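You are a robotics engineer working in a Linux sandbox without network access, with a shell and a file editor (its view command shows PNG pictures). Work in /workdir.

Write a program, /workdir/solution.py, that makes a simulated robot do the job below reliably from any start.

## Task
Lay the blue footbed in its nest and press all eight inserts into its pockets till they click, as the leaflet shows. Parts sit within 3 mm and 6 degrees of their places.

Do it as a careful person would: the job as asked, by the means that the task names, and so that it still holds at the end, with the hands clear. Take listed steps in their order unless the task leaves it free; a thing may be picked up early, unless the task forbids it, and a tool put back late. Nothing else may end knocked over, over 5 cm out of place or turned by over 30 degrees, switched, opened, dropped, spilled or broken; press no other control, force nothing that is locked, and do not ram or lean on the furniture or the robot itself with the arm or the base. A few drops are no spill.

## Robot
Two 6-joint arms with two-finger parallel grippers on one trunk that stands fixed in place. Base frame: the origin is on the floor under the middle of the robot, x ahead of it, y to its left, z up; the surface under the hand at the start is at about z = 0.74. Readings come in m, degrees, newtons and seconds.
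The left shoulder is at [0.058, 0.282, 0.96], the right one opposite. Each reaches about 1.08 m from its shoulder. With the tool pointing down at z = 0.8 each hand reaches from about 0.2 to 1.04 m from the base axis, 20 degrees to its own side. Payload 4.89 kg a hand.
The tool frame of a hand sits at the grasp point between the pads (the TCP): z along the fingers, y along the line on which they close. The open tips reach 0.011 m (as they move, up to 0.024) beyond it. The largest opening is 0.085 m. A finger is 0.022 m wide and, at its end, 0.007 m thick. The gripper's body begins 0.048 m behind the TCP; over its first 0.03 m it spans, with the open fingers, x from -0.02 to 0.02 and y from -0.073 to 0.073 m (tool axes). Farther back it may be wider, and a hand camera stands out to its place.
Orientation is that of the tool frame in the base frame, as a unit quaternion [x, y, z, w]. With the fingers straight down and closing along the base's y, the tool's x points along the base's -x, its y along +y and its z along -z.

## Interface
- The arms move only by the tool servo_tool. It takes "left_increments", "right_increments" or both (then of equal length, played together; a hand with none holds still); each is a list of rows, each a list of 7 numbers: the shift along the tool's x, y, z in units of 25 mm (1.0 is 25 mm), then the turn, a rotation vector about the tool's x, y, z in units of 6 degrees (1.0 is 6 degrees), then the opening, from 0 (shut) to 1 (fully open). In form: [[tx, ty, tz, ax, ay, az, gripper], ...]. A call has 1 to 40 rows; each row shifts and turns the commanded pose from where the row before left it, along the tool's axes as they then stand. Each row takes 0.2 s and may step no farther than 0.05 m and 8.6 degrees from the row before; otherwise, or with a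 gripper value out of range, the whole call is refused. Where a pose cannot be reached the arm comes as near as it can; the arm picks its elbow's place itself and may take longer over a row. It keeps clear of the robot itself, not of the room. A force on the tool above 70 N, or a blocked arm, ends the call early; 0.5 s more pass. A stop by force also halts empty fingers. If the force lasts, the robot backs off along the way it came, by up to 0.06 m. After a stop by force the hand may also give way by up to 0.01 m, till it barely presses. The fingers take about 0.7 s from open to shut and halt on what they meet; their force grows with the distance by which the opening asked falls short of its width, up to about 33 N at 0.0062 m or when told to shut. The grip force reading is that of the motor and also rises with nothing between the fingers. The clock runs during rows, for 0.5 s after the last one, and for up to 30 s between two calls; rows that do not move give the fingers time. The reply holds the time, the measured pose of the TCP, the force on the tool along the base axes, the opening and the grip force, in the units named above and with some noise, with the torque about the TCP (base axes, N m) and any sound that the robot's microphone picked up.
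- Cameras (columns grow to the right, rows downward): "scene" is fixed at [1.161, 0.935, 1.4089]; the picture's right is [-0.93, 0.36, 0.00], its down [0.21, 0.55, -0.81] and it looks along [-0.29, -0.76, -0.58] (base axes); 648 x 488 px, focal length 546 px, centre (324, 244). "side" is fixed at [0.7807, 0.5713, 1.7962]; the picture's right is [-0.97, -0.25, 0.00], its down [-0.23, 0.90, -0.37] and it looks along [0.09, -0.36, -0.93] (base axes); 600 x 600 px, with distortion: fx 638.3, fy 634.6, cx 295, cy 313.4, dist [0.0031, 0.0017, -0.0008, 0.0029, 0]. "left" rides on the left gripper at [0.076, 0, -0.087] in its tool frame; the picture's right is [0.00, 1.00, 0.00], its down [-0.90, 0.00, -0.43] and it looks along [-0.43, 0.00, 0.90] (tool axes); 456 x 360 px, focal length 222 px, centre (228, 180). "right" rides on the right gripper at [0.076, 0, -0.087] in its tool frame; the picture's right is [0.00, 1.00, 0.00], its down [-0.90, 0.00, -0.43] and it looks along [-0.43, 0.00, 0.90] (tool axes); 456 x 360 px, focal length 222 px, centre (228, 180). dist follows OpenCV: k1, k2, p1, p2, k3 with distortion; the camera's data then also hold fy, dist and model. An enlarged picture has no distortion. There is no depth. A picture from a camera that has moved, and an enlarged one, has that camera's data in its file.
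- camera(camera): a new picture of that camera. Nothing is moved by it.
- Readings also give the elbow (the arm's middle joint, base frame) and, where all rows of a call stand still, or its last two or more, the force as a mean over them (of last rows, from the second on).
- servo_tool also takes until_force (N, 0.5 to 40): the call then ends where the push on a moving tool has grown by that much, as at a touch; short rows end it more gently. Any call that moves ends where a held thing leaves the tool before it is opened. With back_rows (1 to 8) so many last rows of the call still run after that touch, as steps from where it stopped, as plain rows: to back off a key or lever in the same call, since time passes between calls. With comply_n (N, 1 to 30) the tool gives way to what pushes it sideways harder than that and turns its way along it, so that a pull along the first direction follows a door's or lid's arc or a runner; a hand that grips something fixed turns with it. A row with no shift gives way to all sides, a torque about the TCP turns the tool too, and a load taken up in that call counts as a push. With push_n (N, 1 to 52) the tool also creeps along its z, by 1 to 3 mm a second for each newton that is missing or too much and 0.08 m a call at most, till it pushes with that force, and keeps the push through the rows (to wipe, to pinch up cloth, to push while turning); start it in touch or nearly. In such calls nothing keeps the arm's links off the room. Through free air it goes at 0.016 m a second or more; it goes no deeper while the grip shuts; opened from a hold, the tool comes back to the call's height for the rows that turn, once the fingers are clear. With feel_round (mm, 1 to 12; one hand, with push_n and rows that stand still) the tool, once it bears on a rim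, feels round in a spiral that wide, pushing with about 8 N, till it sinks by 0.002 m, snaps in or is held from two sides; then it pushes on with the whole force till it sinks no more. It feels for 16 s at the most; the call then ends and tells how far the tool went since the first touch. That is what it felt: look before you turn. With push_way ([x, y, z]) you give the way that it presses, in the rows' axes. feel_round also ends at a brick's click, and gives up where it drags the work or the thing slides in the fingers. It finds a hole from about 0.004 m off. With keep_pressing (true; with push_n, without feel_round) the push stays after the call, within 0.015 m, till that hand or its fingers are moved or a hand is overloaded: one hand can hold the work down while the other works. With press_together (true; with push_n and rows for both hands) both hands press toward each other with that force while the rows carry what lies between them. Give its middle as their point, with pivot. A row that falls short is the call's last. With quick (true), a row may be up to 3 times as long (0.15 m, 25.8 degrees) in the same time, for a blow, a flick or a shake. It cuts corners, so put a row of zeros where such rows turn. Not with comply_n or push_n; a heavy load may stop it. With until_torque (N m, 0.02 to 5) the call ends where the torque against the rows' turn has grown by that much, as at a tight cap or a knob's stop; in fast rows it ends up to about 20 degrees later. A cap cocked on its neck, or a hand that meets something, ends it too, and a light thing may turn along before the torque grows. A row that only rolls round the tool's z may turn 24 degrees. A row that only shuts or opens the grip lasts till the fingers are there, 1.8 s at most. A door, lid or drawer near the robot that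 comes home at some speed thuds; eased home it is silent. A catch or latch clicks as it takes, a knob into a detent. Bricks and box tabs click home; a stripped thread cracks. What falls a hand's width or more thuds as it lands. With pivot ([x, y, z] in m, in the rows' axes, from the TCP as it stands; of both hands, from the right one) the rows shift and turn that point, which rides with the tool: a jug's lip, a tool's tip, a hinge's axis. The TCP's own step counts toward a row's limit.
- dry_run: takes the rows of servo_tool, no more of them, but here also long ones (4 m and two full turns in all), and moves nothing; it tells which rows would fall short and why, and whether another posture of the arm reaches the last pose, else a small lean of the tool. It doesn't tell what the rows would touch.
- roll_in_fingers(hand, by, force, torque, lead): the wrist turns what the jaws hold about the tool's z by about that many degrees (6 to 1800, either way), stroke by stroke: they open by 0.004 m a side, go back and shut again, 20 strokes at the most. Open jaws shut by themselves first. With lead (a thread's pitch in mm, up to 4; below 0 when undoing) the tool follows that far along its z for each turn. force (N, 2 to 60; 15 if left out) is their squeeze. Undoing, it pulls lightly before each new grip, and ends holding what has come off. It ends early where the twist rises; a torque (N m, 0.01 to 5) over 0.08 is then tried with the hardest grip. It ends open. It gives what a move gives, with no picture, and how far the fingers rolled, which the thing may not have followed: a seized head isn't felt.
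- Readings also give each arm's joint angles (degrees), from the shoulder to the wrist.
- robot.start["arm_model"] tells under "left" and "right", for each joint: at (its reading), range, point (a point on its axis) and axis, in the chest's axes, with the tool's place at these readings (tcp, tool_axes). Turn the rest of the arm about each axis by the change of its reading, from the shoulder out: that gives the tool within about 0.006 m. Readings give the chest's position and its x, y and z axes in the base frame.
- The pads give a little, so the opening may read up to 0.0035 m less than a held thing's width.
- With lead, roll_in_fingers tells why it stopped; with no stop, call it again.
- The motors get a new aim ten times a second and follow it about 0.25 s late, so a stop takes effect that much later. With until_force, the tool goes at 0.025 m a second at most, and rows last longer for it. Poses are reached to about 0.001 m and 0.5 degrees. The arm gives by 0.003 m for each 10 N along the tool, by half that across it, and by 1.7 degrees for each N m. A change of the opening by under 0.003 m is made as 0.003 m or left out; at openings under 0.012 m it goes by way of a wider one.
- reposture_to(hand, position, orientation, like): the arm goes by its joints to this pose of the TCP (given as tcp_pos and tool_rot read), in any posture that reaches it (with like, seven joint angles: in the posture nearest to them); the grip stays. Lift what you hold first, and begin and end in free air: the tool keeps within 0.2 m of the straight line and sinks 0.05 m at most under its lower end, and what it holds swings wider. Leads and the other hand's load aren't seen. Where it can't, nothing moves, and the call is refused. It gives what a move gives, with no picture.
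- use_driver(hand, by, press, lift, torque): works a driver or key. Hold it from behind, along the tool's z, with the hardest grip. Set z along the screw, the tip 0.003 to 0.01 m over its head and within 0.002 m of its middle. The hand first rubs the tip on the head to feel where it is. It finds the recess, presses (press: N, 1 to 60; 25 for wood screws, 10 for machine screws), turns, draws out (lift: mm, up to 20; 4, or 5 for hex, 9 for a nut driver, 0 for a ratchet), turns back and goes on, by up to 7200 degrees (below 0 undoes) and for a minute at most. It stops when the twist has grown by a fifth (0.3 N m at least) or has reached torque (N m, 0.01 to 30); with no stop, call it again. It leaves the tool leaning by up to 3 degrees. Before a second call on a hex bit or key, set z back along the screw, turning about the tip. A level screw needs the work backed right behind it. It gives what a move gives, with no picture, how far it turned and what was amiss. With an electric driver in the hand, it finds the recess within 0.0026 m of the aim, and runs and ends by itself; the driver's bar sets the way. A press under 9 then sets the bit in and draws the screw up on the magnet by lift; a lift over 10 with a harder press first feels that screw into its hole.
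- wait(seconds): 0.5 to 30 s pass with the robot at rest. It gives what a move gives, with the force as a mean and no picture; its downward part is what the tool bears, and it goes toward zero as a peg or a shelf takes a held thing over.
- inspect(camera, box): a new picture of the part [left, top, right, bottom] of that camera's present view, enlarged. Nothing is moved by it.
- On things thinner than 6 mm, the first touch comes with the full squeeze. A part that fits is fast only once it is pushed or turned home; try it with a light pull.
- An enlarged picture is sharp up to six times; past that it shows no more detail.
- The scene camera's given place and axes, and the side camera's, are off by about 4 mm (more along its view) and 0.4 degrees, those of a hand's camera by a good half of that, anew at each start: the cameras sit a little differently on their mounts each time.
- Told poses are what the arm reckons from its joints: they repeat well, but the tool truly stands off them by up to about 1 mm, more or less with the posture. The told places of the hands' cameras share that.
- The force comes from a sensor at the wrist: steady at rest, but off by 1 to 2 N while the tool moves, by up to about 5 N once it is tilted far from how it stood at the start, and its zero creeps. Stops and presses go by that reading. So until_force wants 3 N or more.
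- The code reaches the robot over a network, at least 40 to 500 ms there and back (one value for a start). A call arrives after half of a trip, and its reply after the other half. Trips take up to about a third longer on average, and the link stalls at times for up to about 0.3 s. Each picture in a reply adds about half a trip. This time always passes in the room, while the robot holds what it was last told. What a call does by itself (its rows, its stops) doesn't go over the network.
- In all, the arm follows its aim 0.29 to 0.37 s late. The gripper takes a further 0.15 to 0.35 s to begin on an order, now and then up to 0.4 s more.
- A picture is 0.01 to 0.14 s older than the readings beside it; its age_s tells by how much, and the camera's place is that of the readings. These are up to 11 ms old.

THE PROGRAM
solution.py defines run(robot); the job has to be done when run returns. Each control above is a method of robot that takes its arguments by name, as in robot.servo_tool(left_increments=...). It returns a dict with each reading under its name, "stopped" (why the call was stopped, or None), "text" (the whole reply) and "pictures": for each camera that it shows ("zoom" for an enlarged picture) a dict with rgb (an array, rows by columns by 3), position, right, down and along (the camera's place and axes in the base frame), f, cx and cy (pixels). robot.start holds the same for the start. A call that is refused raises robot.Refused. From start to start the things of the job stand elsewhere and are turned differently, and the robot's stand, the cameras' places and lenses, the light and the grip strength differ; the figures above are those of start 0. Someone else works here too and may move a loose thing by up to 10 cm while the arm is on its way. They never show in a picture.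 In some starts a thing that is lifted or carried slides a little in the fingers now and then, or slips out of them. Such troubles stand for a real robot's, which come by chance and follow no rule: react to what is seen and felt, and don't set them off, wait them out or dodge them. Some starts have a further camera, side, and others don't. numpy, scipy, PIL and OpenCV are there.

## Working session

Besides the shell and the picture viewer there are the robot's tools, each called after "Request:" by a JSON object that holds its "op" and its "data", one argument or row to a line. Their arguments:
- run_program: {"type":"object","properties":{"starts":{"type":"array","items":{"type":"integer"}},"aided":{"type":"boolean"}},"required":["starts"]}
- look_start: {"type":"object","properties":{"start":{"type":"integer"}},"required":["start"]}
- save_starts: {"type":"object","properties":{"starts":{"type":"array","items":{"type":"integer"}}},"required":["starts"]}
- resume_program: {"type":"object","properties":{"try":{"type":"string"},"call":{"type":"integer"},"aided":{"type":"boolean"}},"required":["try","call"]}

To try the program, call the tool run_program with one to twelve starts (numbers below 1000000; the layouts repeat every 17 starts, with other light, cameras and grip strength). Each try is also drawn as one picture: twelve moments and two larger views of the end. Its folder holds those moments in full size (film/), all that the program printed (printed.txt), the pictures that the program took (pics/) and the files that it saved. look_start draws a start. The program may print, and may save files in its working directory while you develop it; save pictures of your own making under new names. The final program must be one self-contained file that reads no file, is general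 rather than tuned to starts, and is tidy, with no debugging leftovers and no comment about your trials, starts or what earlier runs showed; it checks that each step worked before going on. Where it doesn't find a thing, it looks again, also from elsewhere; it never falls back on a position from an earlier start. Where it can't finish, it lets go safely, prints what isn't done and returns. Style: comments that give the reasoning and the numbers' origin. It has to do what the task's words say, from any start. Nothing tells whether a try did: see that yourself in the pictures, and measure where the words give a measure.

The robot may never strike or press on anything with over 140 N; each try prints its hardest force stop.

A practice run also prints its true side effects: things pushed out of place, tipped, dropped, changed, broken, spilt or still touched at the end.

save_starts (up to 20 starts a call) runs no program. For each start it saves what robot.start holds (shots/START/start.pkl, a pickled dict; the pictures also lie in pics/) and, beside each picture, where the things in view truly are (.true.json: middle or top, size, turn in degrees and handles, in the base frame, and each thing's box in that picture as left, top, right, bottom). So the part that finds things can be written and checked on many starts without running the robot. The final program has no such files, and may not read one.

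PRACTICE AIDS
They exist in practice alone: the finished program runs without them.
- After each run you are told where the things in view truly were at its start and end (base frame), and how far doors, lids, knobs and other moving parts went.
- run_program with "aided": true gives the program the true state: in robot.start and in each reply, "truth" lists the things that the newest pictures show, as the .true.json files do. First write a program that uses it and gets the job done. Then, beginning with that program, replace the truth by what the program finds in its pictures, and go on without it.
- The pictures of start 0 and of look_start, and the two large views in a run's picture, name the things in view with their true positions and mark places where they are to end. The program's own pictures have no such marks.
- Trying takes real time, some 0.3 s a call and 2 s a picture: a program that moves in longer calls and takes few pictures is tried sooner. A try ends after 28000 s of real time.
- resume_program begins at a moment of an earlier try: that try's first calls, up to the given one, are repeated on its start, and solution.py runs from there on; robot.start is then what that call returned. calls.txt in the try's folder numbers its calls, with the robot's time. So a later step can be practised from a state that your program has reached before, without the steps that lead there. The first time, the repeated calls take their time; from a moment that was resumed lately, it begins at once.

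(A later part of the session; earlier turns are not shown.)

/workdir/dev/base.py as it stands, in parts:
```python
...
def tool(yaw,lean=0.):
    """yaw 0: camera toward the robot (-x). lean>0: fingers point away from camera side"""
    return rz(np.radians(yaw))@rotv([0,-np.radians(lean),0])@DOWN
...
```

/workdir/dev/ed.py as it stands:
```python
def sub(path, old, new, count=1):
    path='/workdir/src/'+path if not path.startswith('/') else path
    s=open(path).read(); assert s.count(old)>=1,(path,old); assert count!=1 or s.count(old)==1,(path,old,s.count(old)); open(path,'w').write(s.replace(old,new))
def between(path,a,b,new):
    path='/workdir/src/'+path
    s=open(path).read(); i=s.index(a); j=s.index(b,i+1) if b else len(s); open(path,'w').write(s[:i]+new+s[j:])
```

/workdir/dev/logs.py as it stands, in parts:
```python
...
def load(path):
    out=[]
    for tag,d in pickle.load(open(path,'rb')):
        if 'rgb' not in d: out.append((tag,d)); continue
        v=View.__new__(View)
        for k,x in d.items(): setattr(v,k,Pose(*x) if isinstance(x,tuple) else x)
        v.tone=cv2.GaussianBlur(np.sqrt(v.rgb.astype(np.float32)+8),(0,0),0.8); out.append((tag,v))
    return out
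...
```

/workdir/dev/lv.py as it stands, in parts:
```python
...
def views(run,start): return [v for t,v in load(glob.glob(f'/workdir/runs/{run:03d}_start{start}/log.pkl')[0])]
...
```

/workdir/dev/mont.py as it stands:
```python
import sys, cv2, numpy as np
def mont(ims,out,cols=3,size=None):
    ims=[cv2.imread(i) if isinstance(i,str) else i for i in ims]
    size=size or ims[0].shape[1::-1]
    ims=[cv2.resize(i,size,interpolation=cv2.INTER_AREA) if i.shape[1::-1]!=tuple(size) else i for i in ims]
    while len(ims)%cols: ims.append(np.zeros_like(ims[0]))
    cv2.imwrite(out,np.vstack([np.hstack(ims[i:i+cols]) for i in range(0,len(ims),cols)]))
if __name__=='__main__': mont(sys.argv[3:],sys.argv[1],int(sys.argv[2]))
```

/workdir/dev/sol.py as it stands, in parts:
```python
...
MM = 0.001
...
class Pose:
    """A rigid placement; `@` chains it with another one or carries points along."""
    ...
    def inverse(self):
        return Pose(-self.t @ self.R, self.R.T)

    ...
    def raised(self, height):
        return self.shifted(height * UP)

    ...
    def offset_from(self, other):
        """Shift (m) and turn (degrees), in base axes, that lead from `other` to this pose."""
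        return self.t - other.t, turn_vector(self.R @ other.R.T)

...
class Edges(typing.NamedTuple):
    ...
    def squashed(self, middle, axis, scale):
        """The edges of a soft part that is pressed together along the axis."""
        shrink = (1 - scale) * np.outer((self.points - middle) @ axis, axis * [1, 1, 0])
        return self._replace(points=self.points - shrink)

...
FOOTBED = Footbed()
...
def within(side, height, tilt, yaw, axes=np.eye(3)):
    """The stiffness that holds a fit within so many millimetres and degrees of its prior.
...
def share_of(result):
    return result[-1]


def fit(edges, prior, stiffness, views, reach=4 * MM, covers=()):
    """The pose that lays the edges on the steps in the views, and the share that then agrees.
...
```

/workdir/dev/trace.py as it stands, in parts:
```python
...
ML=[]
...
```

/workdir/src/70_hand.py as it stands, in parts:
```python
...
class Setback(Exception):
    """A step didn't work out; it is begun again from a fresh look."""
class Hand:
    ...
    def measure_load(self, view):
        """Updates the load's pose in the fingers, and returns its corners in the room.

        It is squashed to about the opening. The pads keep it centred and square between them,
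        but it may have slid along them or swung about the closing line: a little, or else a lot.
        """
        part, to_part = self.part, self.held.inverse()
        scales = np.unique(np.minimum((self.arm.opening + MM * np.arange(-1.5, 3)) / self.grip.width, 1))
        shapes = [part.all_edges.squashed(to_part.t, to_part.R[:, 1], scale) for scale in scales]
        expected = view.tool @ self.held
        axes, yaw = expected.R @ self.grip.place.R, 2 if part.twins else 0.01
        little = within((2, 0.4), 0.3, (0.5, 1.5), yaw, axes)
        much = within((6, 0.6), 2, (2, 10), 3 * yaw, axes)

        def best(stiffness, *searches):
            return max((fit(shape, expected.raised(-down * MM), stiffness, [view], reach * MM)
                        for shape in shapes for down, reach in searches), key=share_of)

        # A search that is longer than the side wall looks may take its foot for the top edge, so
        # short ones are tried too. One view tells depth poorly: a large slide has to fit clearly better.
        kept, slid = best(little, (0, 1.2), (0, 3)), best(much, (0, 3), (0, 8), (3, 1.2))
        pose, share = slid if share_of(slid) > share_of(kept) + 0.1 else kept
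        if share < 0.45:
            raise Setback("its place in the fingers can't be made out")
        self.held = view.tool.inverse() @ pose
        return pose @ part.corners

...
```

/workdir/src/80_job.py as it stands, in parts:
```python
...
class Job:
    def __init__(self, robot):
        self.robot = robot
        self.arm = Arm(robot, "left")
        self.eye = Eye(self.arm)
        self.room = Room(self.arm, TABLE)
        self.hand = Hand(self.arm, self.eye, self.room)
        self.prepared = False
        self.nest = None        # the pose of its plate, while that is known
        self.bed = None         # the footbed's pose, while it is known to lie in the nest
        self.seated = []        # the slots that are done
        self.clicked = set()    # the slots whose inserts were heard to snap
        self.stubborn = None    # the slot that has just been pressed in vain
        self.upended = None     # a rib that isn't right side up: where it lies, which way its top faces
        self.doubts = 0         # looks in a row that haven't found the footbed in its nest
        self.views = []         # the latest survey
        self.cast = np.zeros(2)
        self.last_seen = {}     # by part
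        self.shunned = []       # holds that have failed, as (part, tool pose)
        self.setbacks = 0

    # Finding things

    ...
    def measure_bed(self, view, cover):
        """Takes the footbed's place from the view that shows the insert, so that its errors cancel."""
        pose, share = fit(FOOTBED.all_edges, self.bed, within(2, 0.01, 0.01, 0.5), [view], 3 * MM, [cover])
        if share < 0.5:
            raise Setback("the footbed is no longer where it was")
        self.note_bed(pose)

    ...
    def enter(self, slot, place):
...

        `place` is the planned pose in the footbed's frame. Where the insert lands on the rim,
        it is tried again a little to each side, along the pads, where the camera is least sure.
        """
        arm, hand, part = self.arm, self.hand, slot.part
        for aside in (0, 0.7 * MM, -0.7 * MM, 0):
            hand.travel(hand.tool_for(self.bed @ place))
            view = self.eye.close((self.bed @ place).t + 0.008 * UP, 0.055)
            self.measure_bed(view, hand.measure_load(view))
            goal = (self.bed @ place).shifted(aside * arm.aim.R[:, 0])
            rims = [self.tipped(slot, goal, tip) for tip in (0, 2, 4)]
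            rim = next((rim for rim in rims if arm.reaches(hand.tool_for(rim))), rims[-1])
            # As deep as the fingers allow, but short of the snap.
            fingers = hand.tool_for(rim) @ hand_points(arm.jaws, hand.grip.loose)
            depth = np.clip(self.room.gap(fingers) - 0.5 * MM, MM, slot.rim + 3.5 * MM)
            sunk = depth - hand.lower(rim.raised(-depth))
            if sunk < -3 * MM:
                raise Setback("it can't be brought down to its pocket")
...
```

```bash
cd /workdir && cat src/60_plan.py; cat dev/trace.py; cat dev/t15.py; cat dev/t16.py; cat dev/t14.py; cat dev/lv.py; cat dev/sum.py
```

```text
# ---------------------------------------------------------------------------------- planning
WIDE_GAP = 0.02     # gaps wider than this are all the same
MOST_TILT = 35      # degrees; beyond that the camera's bracket comes down to the table


class Solid:
    """A part as something that is in the hand's way."""

    def __init__(self, part, pose, margin=0.0):
        self.part, self.to_own, self.margin = part, pose.inverse(), margin

    def gap(self, points):
        part, reach = self.part, self.margin + WIDE_GAP
        points = self.to_own @ points
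        heights = np.maximum(points[:, 2], -part.thick - points[:, 2])
        near = (heights < reach) & (np.hypot(points[:, 0], points[:, 1]) < part.radius + reach)
        if not near.any():
            return WIDE_GAP
        return np.maximum(part.outside(points[near])[0], heights[near]).min() - self.margin

    def side_toward(self, point):
        """The outward direction of the side that faces the point."""
        return self.part.outside(self.to_own @ point)[1] @ self.to_own.R[:2]


def grid(*ranges):
    return np.array(list(itertools.product(*ranges)))


@functools.lru_cache(maxsize=None)
def hand_points(*openings):
    """Points on the hand in the tool frame, with the fingers at each of these openings."""
    points = [grid(np.linspace(-0.1, 0.1, 9), (-0.025, 0.025), (-0.075, -0.13)),    # camera, bracket
              grid((-0.06, 0, 0.06), (-0.06, 0, 0.06), (-0.14, -0.22, -0.3))]       # wrist
    for opening in openings:
        x, side, out, back = grid(np.linspace(-1, 1, 7), (-1, 1), (0, 0.5, 1), (0, 0.004, 0.01, 0.02)).T
        y = side * (opening / 2 + out * (FINGER_THICK + 0.2 * back))
        points.append(np.column_stack([x * PAD_HALF_WIDTH, y, tip_reach(opening) - back]))
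        points.append(grid((-0.02, 0.02), np.linspace(-0.073, 0.073, 7), (tip_reach(opening) - 0.04, -0.07)))
    return np.vstack(points)


class Grip:
    """A way to pinch a part.

    `place` lies on the top face midway between the pads, with y along the closing line. The
    tips go `bite` down the sides, which leaves the lower half free to enter a pocket. A
    squeeze of 5 mm gives 8 to 15 N, and keeps the soft parts nearly in shape. Before the fingers
    close, the hand is told to go `dig` farther down, against what lies round the part.
    """

    def __init__(self, place, width, flaw=0.0, bite=4.5 * MM, squeeze=5 * MM, spare=5 * MM, dig=0.0):
        self.place, self.width, self.flaw, self.bite, self.dig = place, width, flaw, bite, dig
        self.shut = max(width - squeeze, 0.0)
        self.open = min(width + 2 * spare, FULLY_OPEN)
        self.loose = min(width + spare, FULLY_OPEN)

    def hold(self, yaw, lean):
        """The tool in the part's frame. It leans about the closing line, so the pads stay flat
        on the part; the more it leans, the more it grips with the pads' low corners."""
        R = pointing_down(yaw, lean)
        on_pad = [8 * MM * np.clip(lean / 25, -1, 1), 0, tip_reach(self.width - 2 * MM)]
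        return self.place @ Pose(-self.bite * UP - R @ on_pad, R)


def pinch(part, x, y, yaw, **details):
    """The grip with the pads' middle near (x, y) mm and their faces along `yaw`."""
    place = Pose.flat([x * MM, y * MM, 0], yaw)
    along, across, _ = (place.inverse() @ lift(part.outline)).T
    across = across[abs(along) < PAD_HALF_WIDTH]
    return Grip(place @ Pose([0, (across.min() + across.max()) / 2, 0]), np.ptp(across), **details)


def pinches(part, *places):
    return [pinch(part, x, y, yaw, flaw=flaw) for x, y, yaw, flaw in places]


def rim_grip(angle):
    """On the wall round the footbed's heel pocket, with one finger in the pocket."""
    heel = SLOTS[0].place.t * [1, 1, 0]
    inner = RING_PART.radius + PLAY
    around = lift(SOLE) - heel
    beside = abs(around @ direction(angle + 90)) < 4 * MM
    outer = (around[beside] @ direction(angle)).max()
    place = Pose.flat(heel + (inner + outer) / 2 * direction(angle), angle - 90)
    return Grip(place, outer - inner, 2.0, bite=4.7 * MM, squeeze=FULLY_OPEN, spare=7.5 * MM)


# The footbed fits the jaws only at its waist, 75 mm wide. Far off, where the hand has to point
# outward, it is taken by the rim; that grip is too loose to aim by, so it only brings it nearer.
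RIM_GRIPS = [rim_grip(angle) for angle in range(90, 271, 10)]
ALL_ROUND = [(0, 0, yaw, 0) for yaw in range(0, 180, 15)]
# Places where two sides face each other; sides that aren't parallel count as a flaw.
GRIPS = {
    FOOTBED: [pinch(FOOTBED, -30, 0, -6, bite=5.5 * MM, squeeze=15 * MM, spare=10 * MM)],
    RING_PART: pinches(RING_PART, *ALL_ROUND),
    PLUG_PART: pinches(PLUG_PART, *ALL_ROUND),
    RIB_PART: pinches(RIB_PART, (0, 0, 90, 0), (0, 0, 0, 0), (12, 0, 0, 1), (-12, 0, 0, 1)),
    RIB_ON_SIDE: pinches(RIB_ON_SIDE, (0, 0, 90, 0), (0, 0, 0, 0), (12, 0, 0, 1), (-12, 0, 0, 1)),
    PLUG_ON_TOP: pinches(PLUG_ON_TOP, *ALL_ROUND),
    # Round the barrel the tips have to reach past its middle; the faces can be taken higher up.
    PLUG_ON_SIDE: [pinch(PLUG_ON_SIDE, 0, 0, 90, bite=12 * MM), pinch(PLUG_ON_SIDE, 0, 0, 0, bite=8 * MM)],
    YELLOW_PART: pinches(YELLOW_PART, (0, 0, 90, 0), (0, 0, 0, 0)),
    GREEN_PART: pinches(GREEN_PART, (0, 0, 90, 0), (6, 0, 5, 2)),
    PINK_PART: pinches(PINK_PART, (0, 10, 90, 0), (-11, 2, 25, 4)),
    PURPLE_PART: pinches(PURPLE_PART, (0, -8, 90, 0), (-12, -1, 160, 4)),
}
# The last resort where there is little room. In a pocket an insert stands only 3 mm out. The tips get
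# hold of that only if they are pressed on the footbed close beside it; the 7 mm that the arm then
# gives make about 8 N.
TIGHT_GRIPS = {
    part: [Grip(grip.place, grip.width, grip.flaw + 10, grip.bite - 2.5 * MM, 8 * MM, 2.5 * MM, dig=8 * MM)
           for grip in grips] for part, grips in GRIPS.items()}


class Plan:
    """How to take a part and where to put it down."""

    def __init__(self, cost, grip, hold, goal):
        self.cost, self.grip, self.hold, self.goal = cost, grip, hold, goal


class Room:
    """What stands on the table, and which poses of the hand it leaves free."""

    def __init__(self, arm, table):
        self.arm, self.table = arm, table
        self.table_yaw = 0.0
        self.ground = np.zeros((0, 3))  # points known to be on the table
        self.solids = {}                # lists of them, by name

    def gap(self, points):
        solids = itertools.chain(*self.solids.values())
        return min([points[:, 2].min() - self.table] + [solid.gap(points) for solid in solids])

    def clear_of_leaflet(self, points):
        return all(solid.gap(points) > 10 * MM for solid in self.solids.get("leaflet", ()))

    def allows(self, pose):
        return self.arm.reaches(pose) and self.clear_of_leaflet(pose @ hand_points(FULLY_OPEN))

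    def trouble(self, tool, *openings):
        """What speaks against a working pose: narrow gaps, a slanted hand, a nearly straight arm."""
        if tool.tilt > MOST_TILT or not (self.arm.reaches(tool) and self.arm.reaches(tool.raised(0.03))):
            return np.inf
        gap = self.gap(tool @ hand_points(*openings)) / MM
        stretch = max(self.arm.posture(tool)[0] - 0.795, 0) / MM
        return 6 / (min(gap, 5) + 0.5) + tool.tilt / 20 + stretch / 10 if gap > 0 else np.inf

    def plan(self, pose, grips, goals, shunned=()):
        """The cheapest way to bring a part from the pose to one of the goals, or None.

        Goals come with a cost each. Holds near the shunned ones have failed before.
        """
        takes = []
        for grip, yaw, lean in itertools.product(grips, (0, 180), range(-32, 33, 4)):
            hold = grip.hold(yaw, lean)
            tool = pose @ hold
            cost = grip.flaw + abs(lean) / 20 + self.trouble(tool, grip.open, grip.width)
            cost += 3 * sum(abs(tool.R[:, 1] @ other.R[:, 1]) > 0.95 for other in shunned)
            takes.append((cost, grip, hold))
        best = Plan(np.inf, None, None, None)
        for cost, grip, hold in sorted(takes, key=lambda take: take[0]):
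            for extra, goal in goals:
                if cost + extra + 1 < best.cost:    # no working pose costs less than 1
                    lay = goal @ hold
                    swing = abs(self.arm.posture(lay)[1] - self.arm.posture(pose @ hold)[1])
                    total = cost + extra + swing / 200 + self.trouble(lay, grip.loose, grip.width)
                    if total < best.cost:
                        best = Plan(total, grip, hold, goal)
        return best if best.grip else None

    def on_table(self, points):
        """A rectangle along the table's sides round all that stands on it is table, too."""
        ways = np.array([direction(self.table_yaw + 90 * i) for i in range(4)]).T
        return (points @ ways <= (self.ground @ ways).max(0)).all(-1)

    def free_places(self, part, pose):
        """Level poses on the bare table with their costs, the nearest first.

        The upright hand reaches about 0.9 m from the shoulder; places beyond 0.8 m cost more.
        """
        spots = lift(grid(np.arange(0.3, 1.1, 0.02), np.arange(-0.4, 0.9, 0.02)), self.table + part.thick)
        far = np.linalg.norm((spots - self.arm.base)[:, :2], axis=1)
        costs = 10 * np.linalg.norm(spots - pose.t, axis=1) + 20 * np.maximum(far - 0.8, 0)
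        spins = range(-180, 180, 15) if part.twins else [0]
        places = [(cost + abs(spin) / 90, spot, spin) for spin in spins
                  for cost, spot, good in zip(costs, spots, self.on_table(spots) & (far < 0.92)) if good]
        rim = resample(part.outline + 0.01 * part.normals, 8 * MM)
        middle = lift(np.vstack([0.7 * rim, 0.4 * rim]), -part.thick / 2)   # the rim may overhang
        face = np.vstack([middle, lift(rim, -part.thick / 2)])
        solids = list(itertools.chain(*self.solids.values()))
        for cost, spot, spin in sorted(places, key=lambda place: place[0]):
            place = Pose.flat(spot, pose.yaw + spin)
            points = place @ face
            if self.on_table(place @ middle).all() and all(solid.gap(points) > 8 * MM for solid in solids):
                yield cost, place


# ---- dev tracing
import pickle, time, traceback
LOG=[]; OUT=open('trace.txt','w'); STATE={}
def say(*a):
    arm=STATE.get('arm'); print('[%d v%d]'%(STATE.get('calls',0),len(LOG)),*a,file=OUT,flush=True)
def P(p): return '(%.1f %.1f %.1f y%.1f t%.1f)'%(*(p.t*1e3),p.yaw,p.tilt) if p is not None else 'None'
def D(a,b):
    s,r=a.offset_from(b); return 'd(%.2f %.2f %.2f | %.1f %.1f %.1f)'%(*(s*1e3),*r)
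def wrapm(cls,name,after=None,before=None):
    f=getattr(cls,name)
    def g(self,*a,**k):
        b=before(self,*a,**k) if before else None
        r=f(self,*a,**k)
        if after: after(self,r,b,*a,**k)
        return r
    setattr(cls,name,g)
wrapm(Eye,'as_view',lambda s,v,b,*a: LOG.append(('v',{k:((x.t,x.R) if isinstance(x,Pose) else x) for k,x in v.__dict__.items() if k!='tone'})))
def _read(s,r,b,reply):
    STATE['reply']=reply
    for l in reply['text'].split('\n'):
        if l.startswith('heard') or (l.startswith('stopped') and 'as much as was asked' not in l) or not (l.startswith(('left','right','chest','time','stopped')) or reply['time']==0): say('   text:',l[:200])
wrapm(Arm,'read',_read)
def F(s): r=STATE['reply']; return 'F%s op %.1f gf %.1f'%(r['left_wrist_force'],s.opening*1e3,r['left_grip_force'])
wrapm(Arm,'feel',lambda s,r,b,goal,force=3: say('  feel',force,r,D(s.pose,goal),F(s)))
wrapm(Arm,'set_jaws',lambda s,r,b,o: say('  jaws %.1f'%(o*1e3),F(s),D(s.pose,s.aim)))
wrapm(Arm,'trust_reading',before=lambda s: say('  astray',D(s.pose,s.aim)) if np.linalg.norm(s.pose.t-s.aim.t)>.0013 or np.linalg.norm(s.pose.offset_from(s.aim)[1])>.7 else None)
_fit=fit
def fit(*a,**k):
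    r=_fit(*a,**k); STATE.setdefault('fits',[]).append(r)
    if a[0] is NEST_MARK.edges and r[1]>.3: say('  markfit',D(r[0],a[1]),'%.2f'%r[1])
    return r
def last(): return STATE['fits'][-1]
_ex=exact_pose
def NM(p): return [k for k,x in globals().items() if x is p][0]
def exact_pose(part,g,views,near,cast):
    r=_ex(part,g,views,near,cast); say(' exact',part.colour,P(r[2]),NM(r[0]),'' if r[1] is r[0].all_edges else 'top','%.2f'%r[3]); return r
wrapm(Eye,'calibrate',lambda s,r,b,*a: say(' calibrated',P(r),D(s.mount,Pose())))
wrapm(Room,'plan',lambda s,r,b,pose,grips,goals,*a: say(' plan',len(goals),r and ('cost %.1f w %.1f bite %.1f'%(r.cost,r.grip.width*1e3,r.grip.bite*1e3),'take',P(pose@r.hold),'goal',P(r.goal))) if a and len(goals)>8 else None)
wrapm(Hand,'take',lambda s,r,b,part,pose,plan: say(' took',D(last()[0],pose),'%.2f'%last()[1],F(s.arm)))
ML=[]
def _ml(s,r,b,v):
    ML.append(dict(v=len(LOG),part=[k for k,x in globals().items() if x is s.part][0],grip=((s.grip.place.t,s.grip.place.R),s.grip.width),before=(b[0].t,b[0].R),after=(s.held.t,s.held.R)))
    sh=[x[1] for x in STATE['fits'][b[1]:]]; say(' in hand',D(s.held,b[0]),np.round(sh,2),F(s.arm))
wrapm(Hand,'measure_load',_ml,lambda s,v:(s.held,len(STATE['fits'])))
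wrapm(Job,'measure_bed',lambda s,r,b,*a: say(' bed',D(s.bed,b),'%.2f'%last()[1]),lambda s,*a:s.bed)
wrapm(Job,'in_pocket',lambda s,r,b,slot,pose: say(' pocket',r,D(pose,s.bed@slot.place)) if np.linalg.norm(pose.t-(s.bed@slot.place).t)<.03 else None)
wrapm(Job,'next_step',lambda s,r,b: say('==',r[0],'t',STATE['reply']['time']))
wrapm(Job,'find_mark',lambda s,r,b: say(' mark',P(r)))
wrapm(Job,'note_surroundings',lambda s,r,b,o: say(' room',{k:[P(x.to_own.inverse()) for x in v][:1] for k,v in s.room.solids.items()},len(s.room.ground)))
_si=Setback.__init__
def _init(s,*a): _si(s,*a); say('!! SETBACK',*a)
Setback.__init__=_init
wrapm(Job,'levelled',lambda s,r,b,part,e,pose,share,v: say(' levelled',D(r,pose),'%.2f'%last()[1]) if r is not pose else say(' not level'))
wrapm(Job,'lies_in_nest',lambda s,r,b,pose,v: say(' in nest',r,D(last()[0]@BED_PLACE,pose),'%.2f'%last()[1]))
wrapm(Job,'top_of',lambda s,r,b,shape,pose: say(' top',r,np.round(pose.R@r,2)) if r[2]<1 else None)
_fl=find_leaflet
def find_leaflet(*a):
    r=_fl(*a); say(' leaflet %.2f'%r[1]); return r
_feel=Arm.feel
def feel(s,goal,force=3.0):
    STATE['pre']=s.pose.offset_from(s.aim)[0]*1e3; return _feel(s,goal,force)
Arm.feel=feel
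wrapm(Hand,'lower',lambda s,r,b,g: say('  lowered short %.2f'%(r*1e3),'pre',np.round(STATE['pre'],2),'goal',P(g)))
class Counting:
    def __init__(s,r): s.r=r
    def __getattr__(s,n):
        x=getattr(s.r,n)
        if n in('start','Refused'): return x
        def g(**k): STATE['calls']=STATE.get('calls',0)+1; return x(**k)
        return g
_run=run
def run(robot):
    try: _run(Counting(robot))
    finally: pickle.dump(LOG,open('log.pkl','wb')); pickle.dump(ML,open('ml.pkl','wb'))
_ns=Job.next_step
def _next(s):
    n,st=_ns(s)
    if st is None: return n,st
    def g():
        try: st()
        except Setback: raise
        except Exception: say('!! EXCEPTION ', traceback.format_exc()[-900:].replace('\n',' | ')); raise
    return n,g
Job.next_step=_next
import glob,re,pickle,numpy as np
np.set_printoptions(suppress=True,precision=1,linewidth=200)
n=0
for d in sorted(glob.glob('/workdir/runs/02[056]_*')):
    T=open(d+'/trace.txt').read().replace('\n ',' ').split('\n'); ML={m['v']:m for m in pickle.load(open(d+'/ml.pkl','rb'))}
    for i,l in enumerate(T):
        m=re.match(r'\[\d+ v(\d+)\]  in hand d\((.*?)\) \[(.*?)\]',l)
        if not m: continue
        v=int(m[1]); x=np.array(m[2].replace('|','').split(),float); sh=np.array(m[3].split(),float); k=len(sh)//5*2; n+=1
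        if sh[k:].max()>sh[:k].max()+.095 and ML[v]['part']!='FOOTBED':
            nxt=[re.sub(r'^\[.*?\] +','',t)[:44] for t in T[i:i+9] if 'lowered' in t or 'pocket' in t]
            print(d[-12:],v,ML[v]['part'][:6],'w%.0f'%(ML[v]['grip'][1]*1e3),x,'%.2f %.2f'%(sh[:k].max(),sh[k:].max()),[t[8:18] if 'low' in t else t[7:] for t in nxt])
print(n)
import glob,re,pickle,numpy as np
np.set_printoptions(suppress=True,precision=1,linewidth=200)
n=0; U=[]
for d in sorted(glob.glob('/workdir/runs/0[12]*')):
    try: T=open(d+'/trace.txt').read().replace('\n ',' ').split('\n')
    except: continue
    name=''
    for i,l in enumerate(T):
        if '==' in l: name=l.split('the ')[1][:9] if 'the ' in l else ''
        m=re.match(r'\[\d+ v(\d+)\]  in hand d\((.*?)\) (.*)',l)
        if not m: continue
        v=int(m[1]); x=np.array(m[2].replace('|','').split(),float); n+=1
        u=x[0]+.72*x[2]; U.append(u)
        if abs(u)>1.3 or abs(x[4])>5.5:
            nxt=[re.sub(r'^\[.*?\] +','',t)[:44] for t in T[i:i+9] if 'lowered' in t or 'pocket' in t]
            prev='after-lower' if 'lowered' in T[i-1] else ''
            print(d[-12:],v,name,x,'u %.1f'%u,prev,re.search(r'op [\d.]+ gf [\d.]+',l)[0],[t[8:18] if 'low' in t else t[7:] for t in nxt])
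print(n,np.percentile(U,[1,5,25,50,75,95,99]))
from lv import *
import sol
run,st=int(sys.argv[1]),int(sys.argv[2])
d=glob.glob(f'/workdir/runs/{run:03d}_start{st}')[0]
V=views(run,st); ML=pickle.load(open(d+'/ml.pkl','rb')); ims=[]
for m in ML:
    if m['v'] not in map(int,sys.argv[3:]): continue
    v=V[m['v']-1]; part=getattr(sol,m['part'])
    for k in('before','after'):
        held=Pose(*m[k]); tp=held.inverse(); sc=min(1,(v.opening+.5*MM)/m['grip'][1])
        e=part.all_edges.squashed(tp.t,tp.R[:,1],sc).moved(v.tool@held)
        pts=e.points[e.clear_from(v.camera.t,0)]
        im=draw(v,pts,4,1.8); c=((v.project(pts).mean(0))*4).astype(int)
        ims.append(im[c[1]-170:c[1]+170,c[0]-450:c[0]+450]); print(m['v'],k,held.t*1e3,turn_vector(held.R@np.diag([-1,1,-1.])),sc)
cv2.imwrite('/tmp/a.png',np.vstack([np.hstack(ims[i:i+2]) for i in range(0,len(ims),2)]))
from logs import *
from mont import mont
import glob
def views(run,start): return [v for t,v in load(glob.glob(f'/workdir/runs/{run:03d}_start{start}/log.pkl')[0])]
def bgr(v,g=1.3): return np.clip(v.rgb[...,::-1]*g,0,255).astype('uint8')
def P(p): return '(%.1f %.1f %.1f y%.1f t%.1f)'%(*(p.t*1e3),p.yaw,p.tilt)
if __name__=='__main__':
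    V=views(int(sys.argv[1]),int(sys.argv[2])); idx=[int(a)-1 for a in sys.argv[3:]]
    ims=[]
    for i in idx:
        im=bgr(V[i]).copy(); cv2.putText(im,'v%d'%(i+1),(4,16),0,.5,(0,255,255),1); ims.append(im)
    mont(ims,'/tmp/a.png',min(3,len(ims)),(456,360))
import sys,glob,re
run=int(sys.argv[1]); sts=sys.argv[2:]
for d in sorted(glob.glob(f'/workdir/runs/{run:03d}_start*'),key=lambda d:int(d.split('start')[1])):
    s=d.split('start')[1]
    if sts and s not in sts: continue
    T=open(d+'/trace.txt').read().split('\n'); out=[]
    for l in T:
        m=re.match(r'\[(\d+) v(\d+)\] +(.*)',l)
        if not m: continue
        c,v,t=m.groups()
        if t.startswith('=='): out.append('|'+(re.sub(r'.*(the) ','',t.split(' t ')[0])[:3] if 'None' not in t else 'END'+t.split(' t ')[1]))
        elif t.startswith('!!'): out.append(f'!![{c} v{v}] {t[11:60]}')
        elif t.startswith('leaflet'): out.append('L'+t[8:])
        elif t.startswith('in nest True'): out.append('N'+t[-4:])
        elif t.startswith('lowered'): out.append('s%.1f'%float(t.split()[2]))
        elif t.startswith('pocket'): g=re.findall(r'-?[\d.]+',t); out.append('p(%.1f %.1f)'%((float(g[0])**2+float(g[1])**2)**.5,float(g[2])))
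        elif t.startswith('feel 32'): out.append('F32')
    print(s,' '.join(out))
```

```bash
cd /workdir && cat dev/logs.py dev/ed.py dev/build.sh && cat > dev/t17.py <<'EOF'
from lv import *
import sol, re
np.set_printoptions(suppress=True,precision=1,linewidth=200)
def measure(part,place,width,held,view,much_h=0.3):
    to_part=held.inverse()
    scales=np.unique(np.minimum((view.opening+MM*np.arange(-1.5,3))/width,1))
    shapes=[part.all_edges.squashed(to_part.t,to_part.R[:,1],s) for s in scales]
    expected=view.tool@held
    axes,yaw=expected.R@place.R,2 if part.twins else .01
    little=within((2,.4),.3,(.5,1.5),yaw,axes); much=within((6,.6),much_h,(2,10),3*yaw,axes)
    def best(st,*reaches): return max((fit(s,expected,st,[view],r*MM) for s in shapes for r in reaches),key=share_of)
    return expected,best(little,1.2,3),best(much,3,8)
out=[]
for d in sorted(glob.glob(sys.argv[1])):
    run,st=map(int,re.match(r'.*/(\d+)_start(\d+)',d).groups())
    V=views(run,st); ML=pickle.load(open(d+'/ml.pkl','rb')); prev=None
    for m in ML:
        first = prev is None or not np.allclose(prev['after'][0],m['before'][0]); prev=m
        if m['part']=='FOOTBED' or not first: continue
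        v=V[m['v']-1]; part=getattr(sol,m['part'])
        e,k,s=measure(part,Pose(*m['grip'][0]),m['grip'][1],Pose(*m['before']),v)
        def D(p):
            a,b=(v.tool.inverse()@p).offset_from(v.tool.inverse()@e); return np.r_[a*1e3,b]
        out.append((run,st,m['v'],m['part'],m['grip'][1],D(k[0]),k[1],D(s[0]),s[1]))
pickle.dump(out,open(sys.argv[2],'wb'))
EOF
cd dev && (python3 t17.py '/workdir/runs/025_*' /tmp/m25.pkl & python3 t17.py '/workdir/runs/026_*' /tmp/m26.pkl; wait) && python3 - <<'EOF'
import pickle,numpy as np
np.set_printoptions(suppress=True,precision=1,linewidth=200)
O=pickle.load(open('/tmp/m25.pkl','rb'))+pickle.load(open('/tmp/m26.pkl','rb'))
print(len(O))
for r in O:
    run,st,v,p,w,k,ks,s,ss=r
    if ss>ks+.08 or np.linalg.norm(k[:3])>1.0 or ks<.6: print(st,v,p[:6],'%.0f'%(w*1e3),k,'%.2f'%ks,s,'%.2f'%ss)
K=np.array([r[5] for r in O]); print(np.percentile(K,[2,10,50,90,98],axis=0))
EOF
```

```text
import sys; sys.path.insert(0,'/workdir/dev')
from sol import *
import pickle
def load(path):
    out=[]
    for tag,d in pickle.load(open(path,'rb')):
        if 'rgb' not in d: out.append((tag,d)); continue
        v=View.__new__(View)
        for k,x in d.items(): setattr(v,k,Pose(*x) if isinstance(x,tuple) else x)
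        v.tone=cv2.GaussianBlur(np.sqrt(v.rgb.astype(np.float32)+8),(0,0),0.8); out.append((tag,v))
    return out
def draw(v,pts,k=2,gain=1.5,shown=None):
    im=cv2.resize(np.clip(v.rgb[...,::-1]*gain,0,255).astype('uint8'),None,fx=k,fy=k,interpolation=cv2.INTER_CUBIC)
    u=(v.project(pts)+.5)*k-.5
    for i,p in enumerate(u):
        if np.abs(p).max()<5000: cv2.circle(im,tuple(np.int32(p*16)),12,(255,255,255) if shown is None or shown[i] else (0,0,255),-1,cv2.LINE_AA,4)
    return im
def load8(s):
    L=pickle.load(open(f'/workdir/runs/008_start{s}/log.pkl','rb')); out=[]
    for l in L:
        if 'p' not in l: continue
        tool=Pose(l['p'],l['R']); c=tool.inverse()@told_camera(l); v=View(l,tool,l['opening'],c.t@c.R,Pose()); v.truth=l.get('truth'); out.append((l['tag'],v))
    return out,L[-1]['things']
KIND={'heel ring':0,'heel plug':1,'arch rib':2,'yellow ball cushion':4,'green ball cushion':5,'pink toe cushion':6,'purple toe cushion':7}
np.set_printoptions(suppress=True,precision=2,linewidth=160)
def sub(path, old, new, count=1):
    path='/workdir/src/'+path if not path.startswith('/') else path
    s=open(path).read(); assert s.count(old)>=1,(path,old); assert count!=1 or s.count(old)==1,(path,old,s.count(old)); open(path,'w').write(s.replace(old,new))
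def between(path,a,b,new):
    path='/workdir/src/'+path
    s=open(path).read(); i=s.index(a); j=s.index(b,i+1) if b else len(s); open(path,'w').write(s[:i]+new+s[j:])
#!/bin/sh
# usage: build.sh [dev tail ...]
cd /workdir; cat src/[0-9]*.py > dev/sol.py; cat dev/sol.py "$@" > solution.py; python3 -m py_compile solution.py
191
202 30 PLUG_P 18 [-0.2  0.1 -0.   0.   1.   0. ] 0.74 [-0.2  0.2 -0.1 -0.1  2.6 -0. ] 0.84
203 25 RING_P 41 [-0.9  0.2  0.3 -0.   0.3  0. ] 0.93 [-1.   0.3  0.3 -0.1  0.3  0. ] 0.93
203 41 RIB_PA 56 [-1.1  0.1  0.   0.  -0.8 -0.1] 0.74 [-1.1  0.   0.  -0.1 -1.9 -0.2] 0.76
205 49 YELLOW 46 [-1.  -0.1 -0.  -0.   0.6 -0.1] 0.91 [-1.  -0.1 -0.  -0.1  0.7 -0.2] 0.92
206 38 RIB_PA 56 [-0.5 -0.1  0.  -0.   0.9  0.3] 0.66 [-0.   0.1  0.  -0.  -2.9  0. ] 0.80
208 42 PLUG_P 18 [-0.2 -0.5  0.   0.1  0.4 -0. ] 0.71 [-0.2 -0.8  0.   1.   0.6 -0.2] 0.85
208 74 GREEN_ 41 [-0.1 -0.7  0.   0.   0.3 -0.1] 0.76 [-0.1 -0.9 -0.   0.2  0.4  0.3] 0.86
210 50 RIB_PA 56 [-0.3 -0.   0.   0.   1.  -0. ] 0.72 [-0.4 -0.   0.   0.1  2.8 -0. ] 0.82
211 45 RIB_PA 56 [-0.2 -0.1 -0.   0.   1.3  0. ] 0.70 [-0.3 -0.1  0.   0.1  3.2  0.1] 0.78
213 77 PURPLE 45 [ 0.1  0.3  0.1 -0.   2.4 -0.1] 0.73 [ 0.3  0.5  0.1 -0.4  3.7 -0.2] 0.93
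214 46 PLUG_P 18 [ 0.1 -0.1  0.  -0.   0.9 -0. ] 0.68 [ 0.1 -0.2  0.  -0.2  3.2 -0.1] 0.83
214 94 PURPLE 45 [-0.   0.  -0.   0.   1.3 -0.3] 0.58 [ 0.5  0.1  0.  -0.5  4.8 -0.1] 0.88
215 43 RIB_PA 56 [ 0.   0.   0.   0.   1.  -0.4] 0.69 [-0.1 -0.   0.1  0.4  4.2 -0.5] 0.77
215 60 RIB_PA 56 [-0.1 -0.   0.  -0.   0.7  0.2] 0.66 [-0.3 -0.   0.   0.3  3.6  0.1] 0.76
218 30 PLUG_P 18 [-0.1 -0.2 -0.  -0.  -0.1 -0. ] 0.63 [-0.  -0.3 -0.   0.   4.2  0. ] 0.80
219 31 PLUG_P 18 [-0.2 -0.2 -0.1 -0.   0.9 -0. ] 0.65 [-0.3 -0.3 -0.1 -0.2  3.1 -0. ] 0.80
219 62 PINK_P 45 [-1.4 -0.1 -0.   0.  -0.4 -0.6] 0.88 [-1.6 -0.3  0.   0.1 -0.1 -1.3] 0.85
221 66 PINK_P 45 [ 0.2 -0.4  0.1  0.1 -0.1 -0.2] 0.78 [ 0.1 -0.6  0.1  0.4 -0.8 -0.2] 0.86
223 36 RIB_PA 56 [-0.3 -0.1  0.   0.   0.6 -0.4] 0.63 [-0.6 -0.   0.   0.1  4.6 -0.6] 0.81
223 43 RIB_PA 56 [-0.6 -0.   0.1 -0.  -0.5 -0.4] 0.67 [-0.6 -0.4  0.1  0.5 -3.3 -0.6] 0.75
[[-1.  -0.5 -0.1 -0.1 -1.2 -0.8]
 [-0.6 -0.2 -0.  -0.  -0.7 -0.3]
 [-0.1 -0.   0.  -0.   0.1 -0. ]
 [ 0.2  0.2  0.1  0.   1.   0.4]
 [ 0.5  0.3  0.2  0.1  1.3  0.5]]
```

```bash
cd /workdir && cp -r src src_v3 && cd dev && python3 - <<'EOF'
from ed import *
between('70_hand.py','        little = within((2, 0.4)','        if share < 0.45:','''        # Only the footbed is long enough for one view to tell a slide downward from one along the pads.
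        sag = 2 if part is FOOTBED else 0.3
        little = within((2, 0.4), 0.3, (0.5, 1.5), yaw, axes)
        much = within((6, 0.6), sag, (2, 10), 3 * yaw, axes)

        def best(stiffness, *searches):
            return max((fit(shape, expected.raised(-down * MM), stiffness, [view], reach * MM)
                        for shape in shapes for down, reach in searches), key=share_of)

        # A search that is longer than the side wall looks may take its foot for the top edge, so
        # short ones are tried too. The freer fit always agrees better; it has to make a real difference.
        kept, slid = best(little, (0, 1.2), (0, 3)), best(much, (0, 3), (0, 8), (1.5 * sag, 1.2))
        apart = np.linalg.norm(slid[0] @ part.corners - kept[0] @ part.corners, axis=1).max()
        pose, share = slid if apart > MM and share_of(slid) > share_of(kept) + 0.1 else kept
''')
sub('80_job.py','''            self.measure_bed(view, hand.measure_load(view))
            goal =''','''            before = hand.held
            self.measure_bed(view, hand.measure_load(view))
            shift, spin = hand.held.offset_from(before)
            # It isn't known which way it has slid, and a fresh grip is surer than a guess.
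            if (np.linalg.norm(shift) > 1.3 * MM or np.linalg.norm(spin) > 6) and self.slides[slot] < 2:
                self.slides[slot] += 1
                raise Setback("it has slid in the fingers")
            goal =''')
sub('80_job.py','''        self.setbacks = 0

''','''        self.slides = collections.Counter()     # by slot
        self.setbacks = 0

''')
EOF
cd .. && dev/build.sh dev/trace.py && awk 'length>110' src/*.py; grep -n "v4[0-9]\]\|v5[0-9]\]\|v6[0-9]\]" runs/026_start223/trace.txt | cut -c1-190 | head -80
```

```text
100:[132 v41]  exact white (610.7 36.4 753.1 y103.4 t13.4) RIB_PART  0.96
101:[132 v41]  not level
102:[132 v41]  plan 12 ('cost 5.0 w 55.8 bite 4.5', 'take', '(608.2 38.9 768.8 y13.3 t10.9)', 'goal', '(928.9 219.5 768.2 y165.8 t0.0)')
103:[136 v42]   feel 4 False d(0.75 -0.02 -0.27 | -0.1 0.1 -0.1) F[-0.5, 0.0, 0.0] op 66.0 gf 0.0
104:[137 v42]   jaws 50.8 F[-0.4, 0.0, 0.0] op 54.7 gf 9.4 d(0.65 -0.02 -0.27 | -0.1 0.1 -0.1)
105:[138 v42]  took d(-0.03 0.82 0.01 | -0.0 0.0 -0.5) 0.71 F[-0.4, -0.1, -0.5] op 54.7 gf 10.2
106:[140 v43]  in hand d(-1.78 -0.01 2.05 | 0.0 -2.7 -0.9) [0.66 0.66 0.66 0.63 0.66 0.67 0.66 0.63 0.8  0.8  0.28 0.84 0.63 0.29
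108:[140 v43]  bed d(-0.65 0.01 0.00 | -0.0 -0.0 0.0) 0.94
109:[142 v43]   feel 3.0 False d(0.63 0.05 0.80 | -0.1 -0.2 -0.2) F[-0.3, -0.1, 1.1] op 56.1 gf 12.4
110:[142 v43]   lowered short 0.80 pre [ 0.73 -0.25  0.7 ] goal (928.3 219.5 765.7 y165.8 t0.0)
111:[143 v43]   jaws 60.8 F[0.1, -0.1, -0.1] op 61.2 gf 0.0 d(0.63 0.05 0.80 | -0.1 -0.2 -0.2)
112:[145 v44]  bed d(-0.11 0.08 -0.00 | 0.0 -0.0 -0.0) 0.79
113:[145 v44]  pocket False d(0.99 2.72 0.10 | 8.1 -1.9 0.1)
114:[145 v44] !! SETBACK it lies beside its pocket
115:[145 v44] == lay the footbed in its nest t 324.7
116:[150 v46]  exact blue (892.4 220.2 760.0 y165.8 t0.1) FOOTBED  0.81
117:[150 v46]  levelled d(-0.01 0.00 0.16 | -0.1 0.0 -0.0) 0.81
118:[150 v46]  in nest True d(-1.75 -0.66 0.17 | 0.0 -0.0 0.2) 0.91
119:[150 v46] == press in the second arch rib t 334.1
120:[151 v46]   astray d(0.14 0.13 1.30 | 0.1 -0.1 0.1)
121:[155 v49]  exact white (923.9 200.4 763.7 y165.3 t1.1) RIB_PART top 0.98
122:[155 v49]  pocket True d(-0.57 0.43 0.50 | -1.0 0.5 -0.4)
123:[160 v52]  exact white (928.6 216.5 764.5 y165.8 t40.1) RIB_PART top 0.96
124:[160 v52]  pocket False d(4.08 16.46 1.31 | 38.8 -10.2 0.2)
125:[160 v52]  not level
126:[160 v52]  pocket False d(-0.61 -2.06 1.31 | 38.8 -10.2 0.2)
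127:[160 v52]  plan 12 None
128:[160 v52]  plan 60 None
129:[160 v52] !! SETBACK there is no way to take it
130:[160 v52] == lay the footbed in its nest t 352.1
131:[165 v54]  exact blue (891.7 220.5 760.3 y165.8 t0.0) FOOTBED  0.81
132:[165 v54]  levelled d(0.01 -0.01 -0.09 | 0.0 0.0 -0.0) 0.81
133:[165 v54]  in nest True d(-1.44 -0.51 0.20 | -0.0 0.0 0.2) 0.92
134:[165 v54] == press in the second arch rib t 370.9
135:[170 v57]  exact white (923.6 200.4 762.9 y165.3 t0.8) RIB_PART top 0.99
136:[170 v57]  pocket True d(-0.21 0.06 -0.30 | 0.8 -0.2 -0.5)
137:[175 v60]  exact white (929.5 218.9 764.5 y0.0 t0.0) RIB_PART  0.00
138:[175 v60]  pocket False d(5.71 18.60 1.31 | -0.0 -0.0 -165.8)
139:[180 v63]  exact white (900.1 277.0 750.2 y166.2 t4.2) RIB_PART  0.50
140:[187 v67]  exact white (736.5 220.3 752.2 y76.5 t1.8) RIB_ON_SIDE  0.49
```

```bash
cd /workdir/dev && python3 lv.py 26 223 44 45 51 52 59 60; cat t13.py
```

```text
from lv import *
import re,time,sol,sol_old
K={'yellow':'YELLOW_PART','green':'GREEN_PART','pink':'PINK_PART','purple':'PURPLE_PART','orange':'RING_PART','red':'PLUG_PART','white':'RIB_PART','blue':'FOOTBED'}
for d in sorted(glob.glob(sys.argv[1])):
    T=open(d+'/trace.txt').read(); V=[v for t,v in load(d+'/log.pkl')]
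    n=int(re.findall(r'v(\d+)\]  room',T)[-1]); cast=colour_cast(V[n-7:n-4]); out=[]; N=0
    for m in re.finditer(r'v(\d+)\]  exact (\w+) \((\S+) (\S+) (\S+) y(\S+) t(\S+)\) (\w+) (top)? ?([\d.]+)',T):
        n,c,x,y,z,yaw,t,sh,top,s=m.groups(); n=int(n); s=float(s); p=np.array([x,y,z],float)*MM
        if s<.6 or c=='blue': continue
        part=getattr(sol,K[c]); vs=V[n-2:n]; near=vs[0].on_plane([vs[0].project(p)],.754)[0]
        g=[(q,q.all_edges) for q in part.shapes]+([(q,q.edges) for q in part.shapes] if top else [])
        r=exact_pose(part,g,vs,near,cast); N+=1
        dy=abs(wrap(r[2].yaw-float(yaw))) if part.twins==(0,) else 0
        if abs(r[3]-s)>.06 or r[0] is not getattr(sol,sh) or np.linalg.norm(r[2].t-p)>1.5*MM or dy>3: out.append(f'  v{n} {c} was {m.group(0)[m.group(0).index("("):]} now {P(r[2])} {[k for k,x in vars(sol).items() if x is r[0]][0]} {r[3]:.2f}')
    print(d[-12:],N,*out,sep='\n' if out else ' ',flush=True)
```

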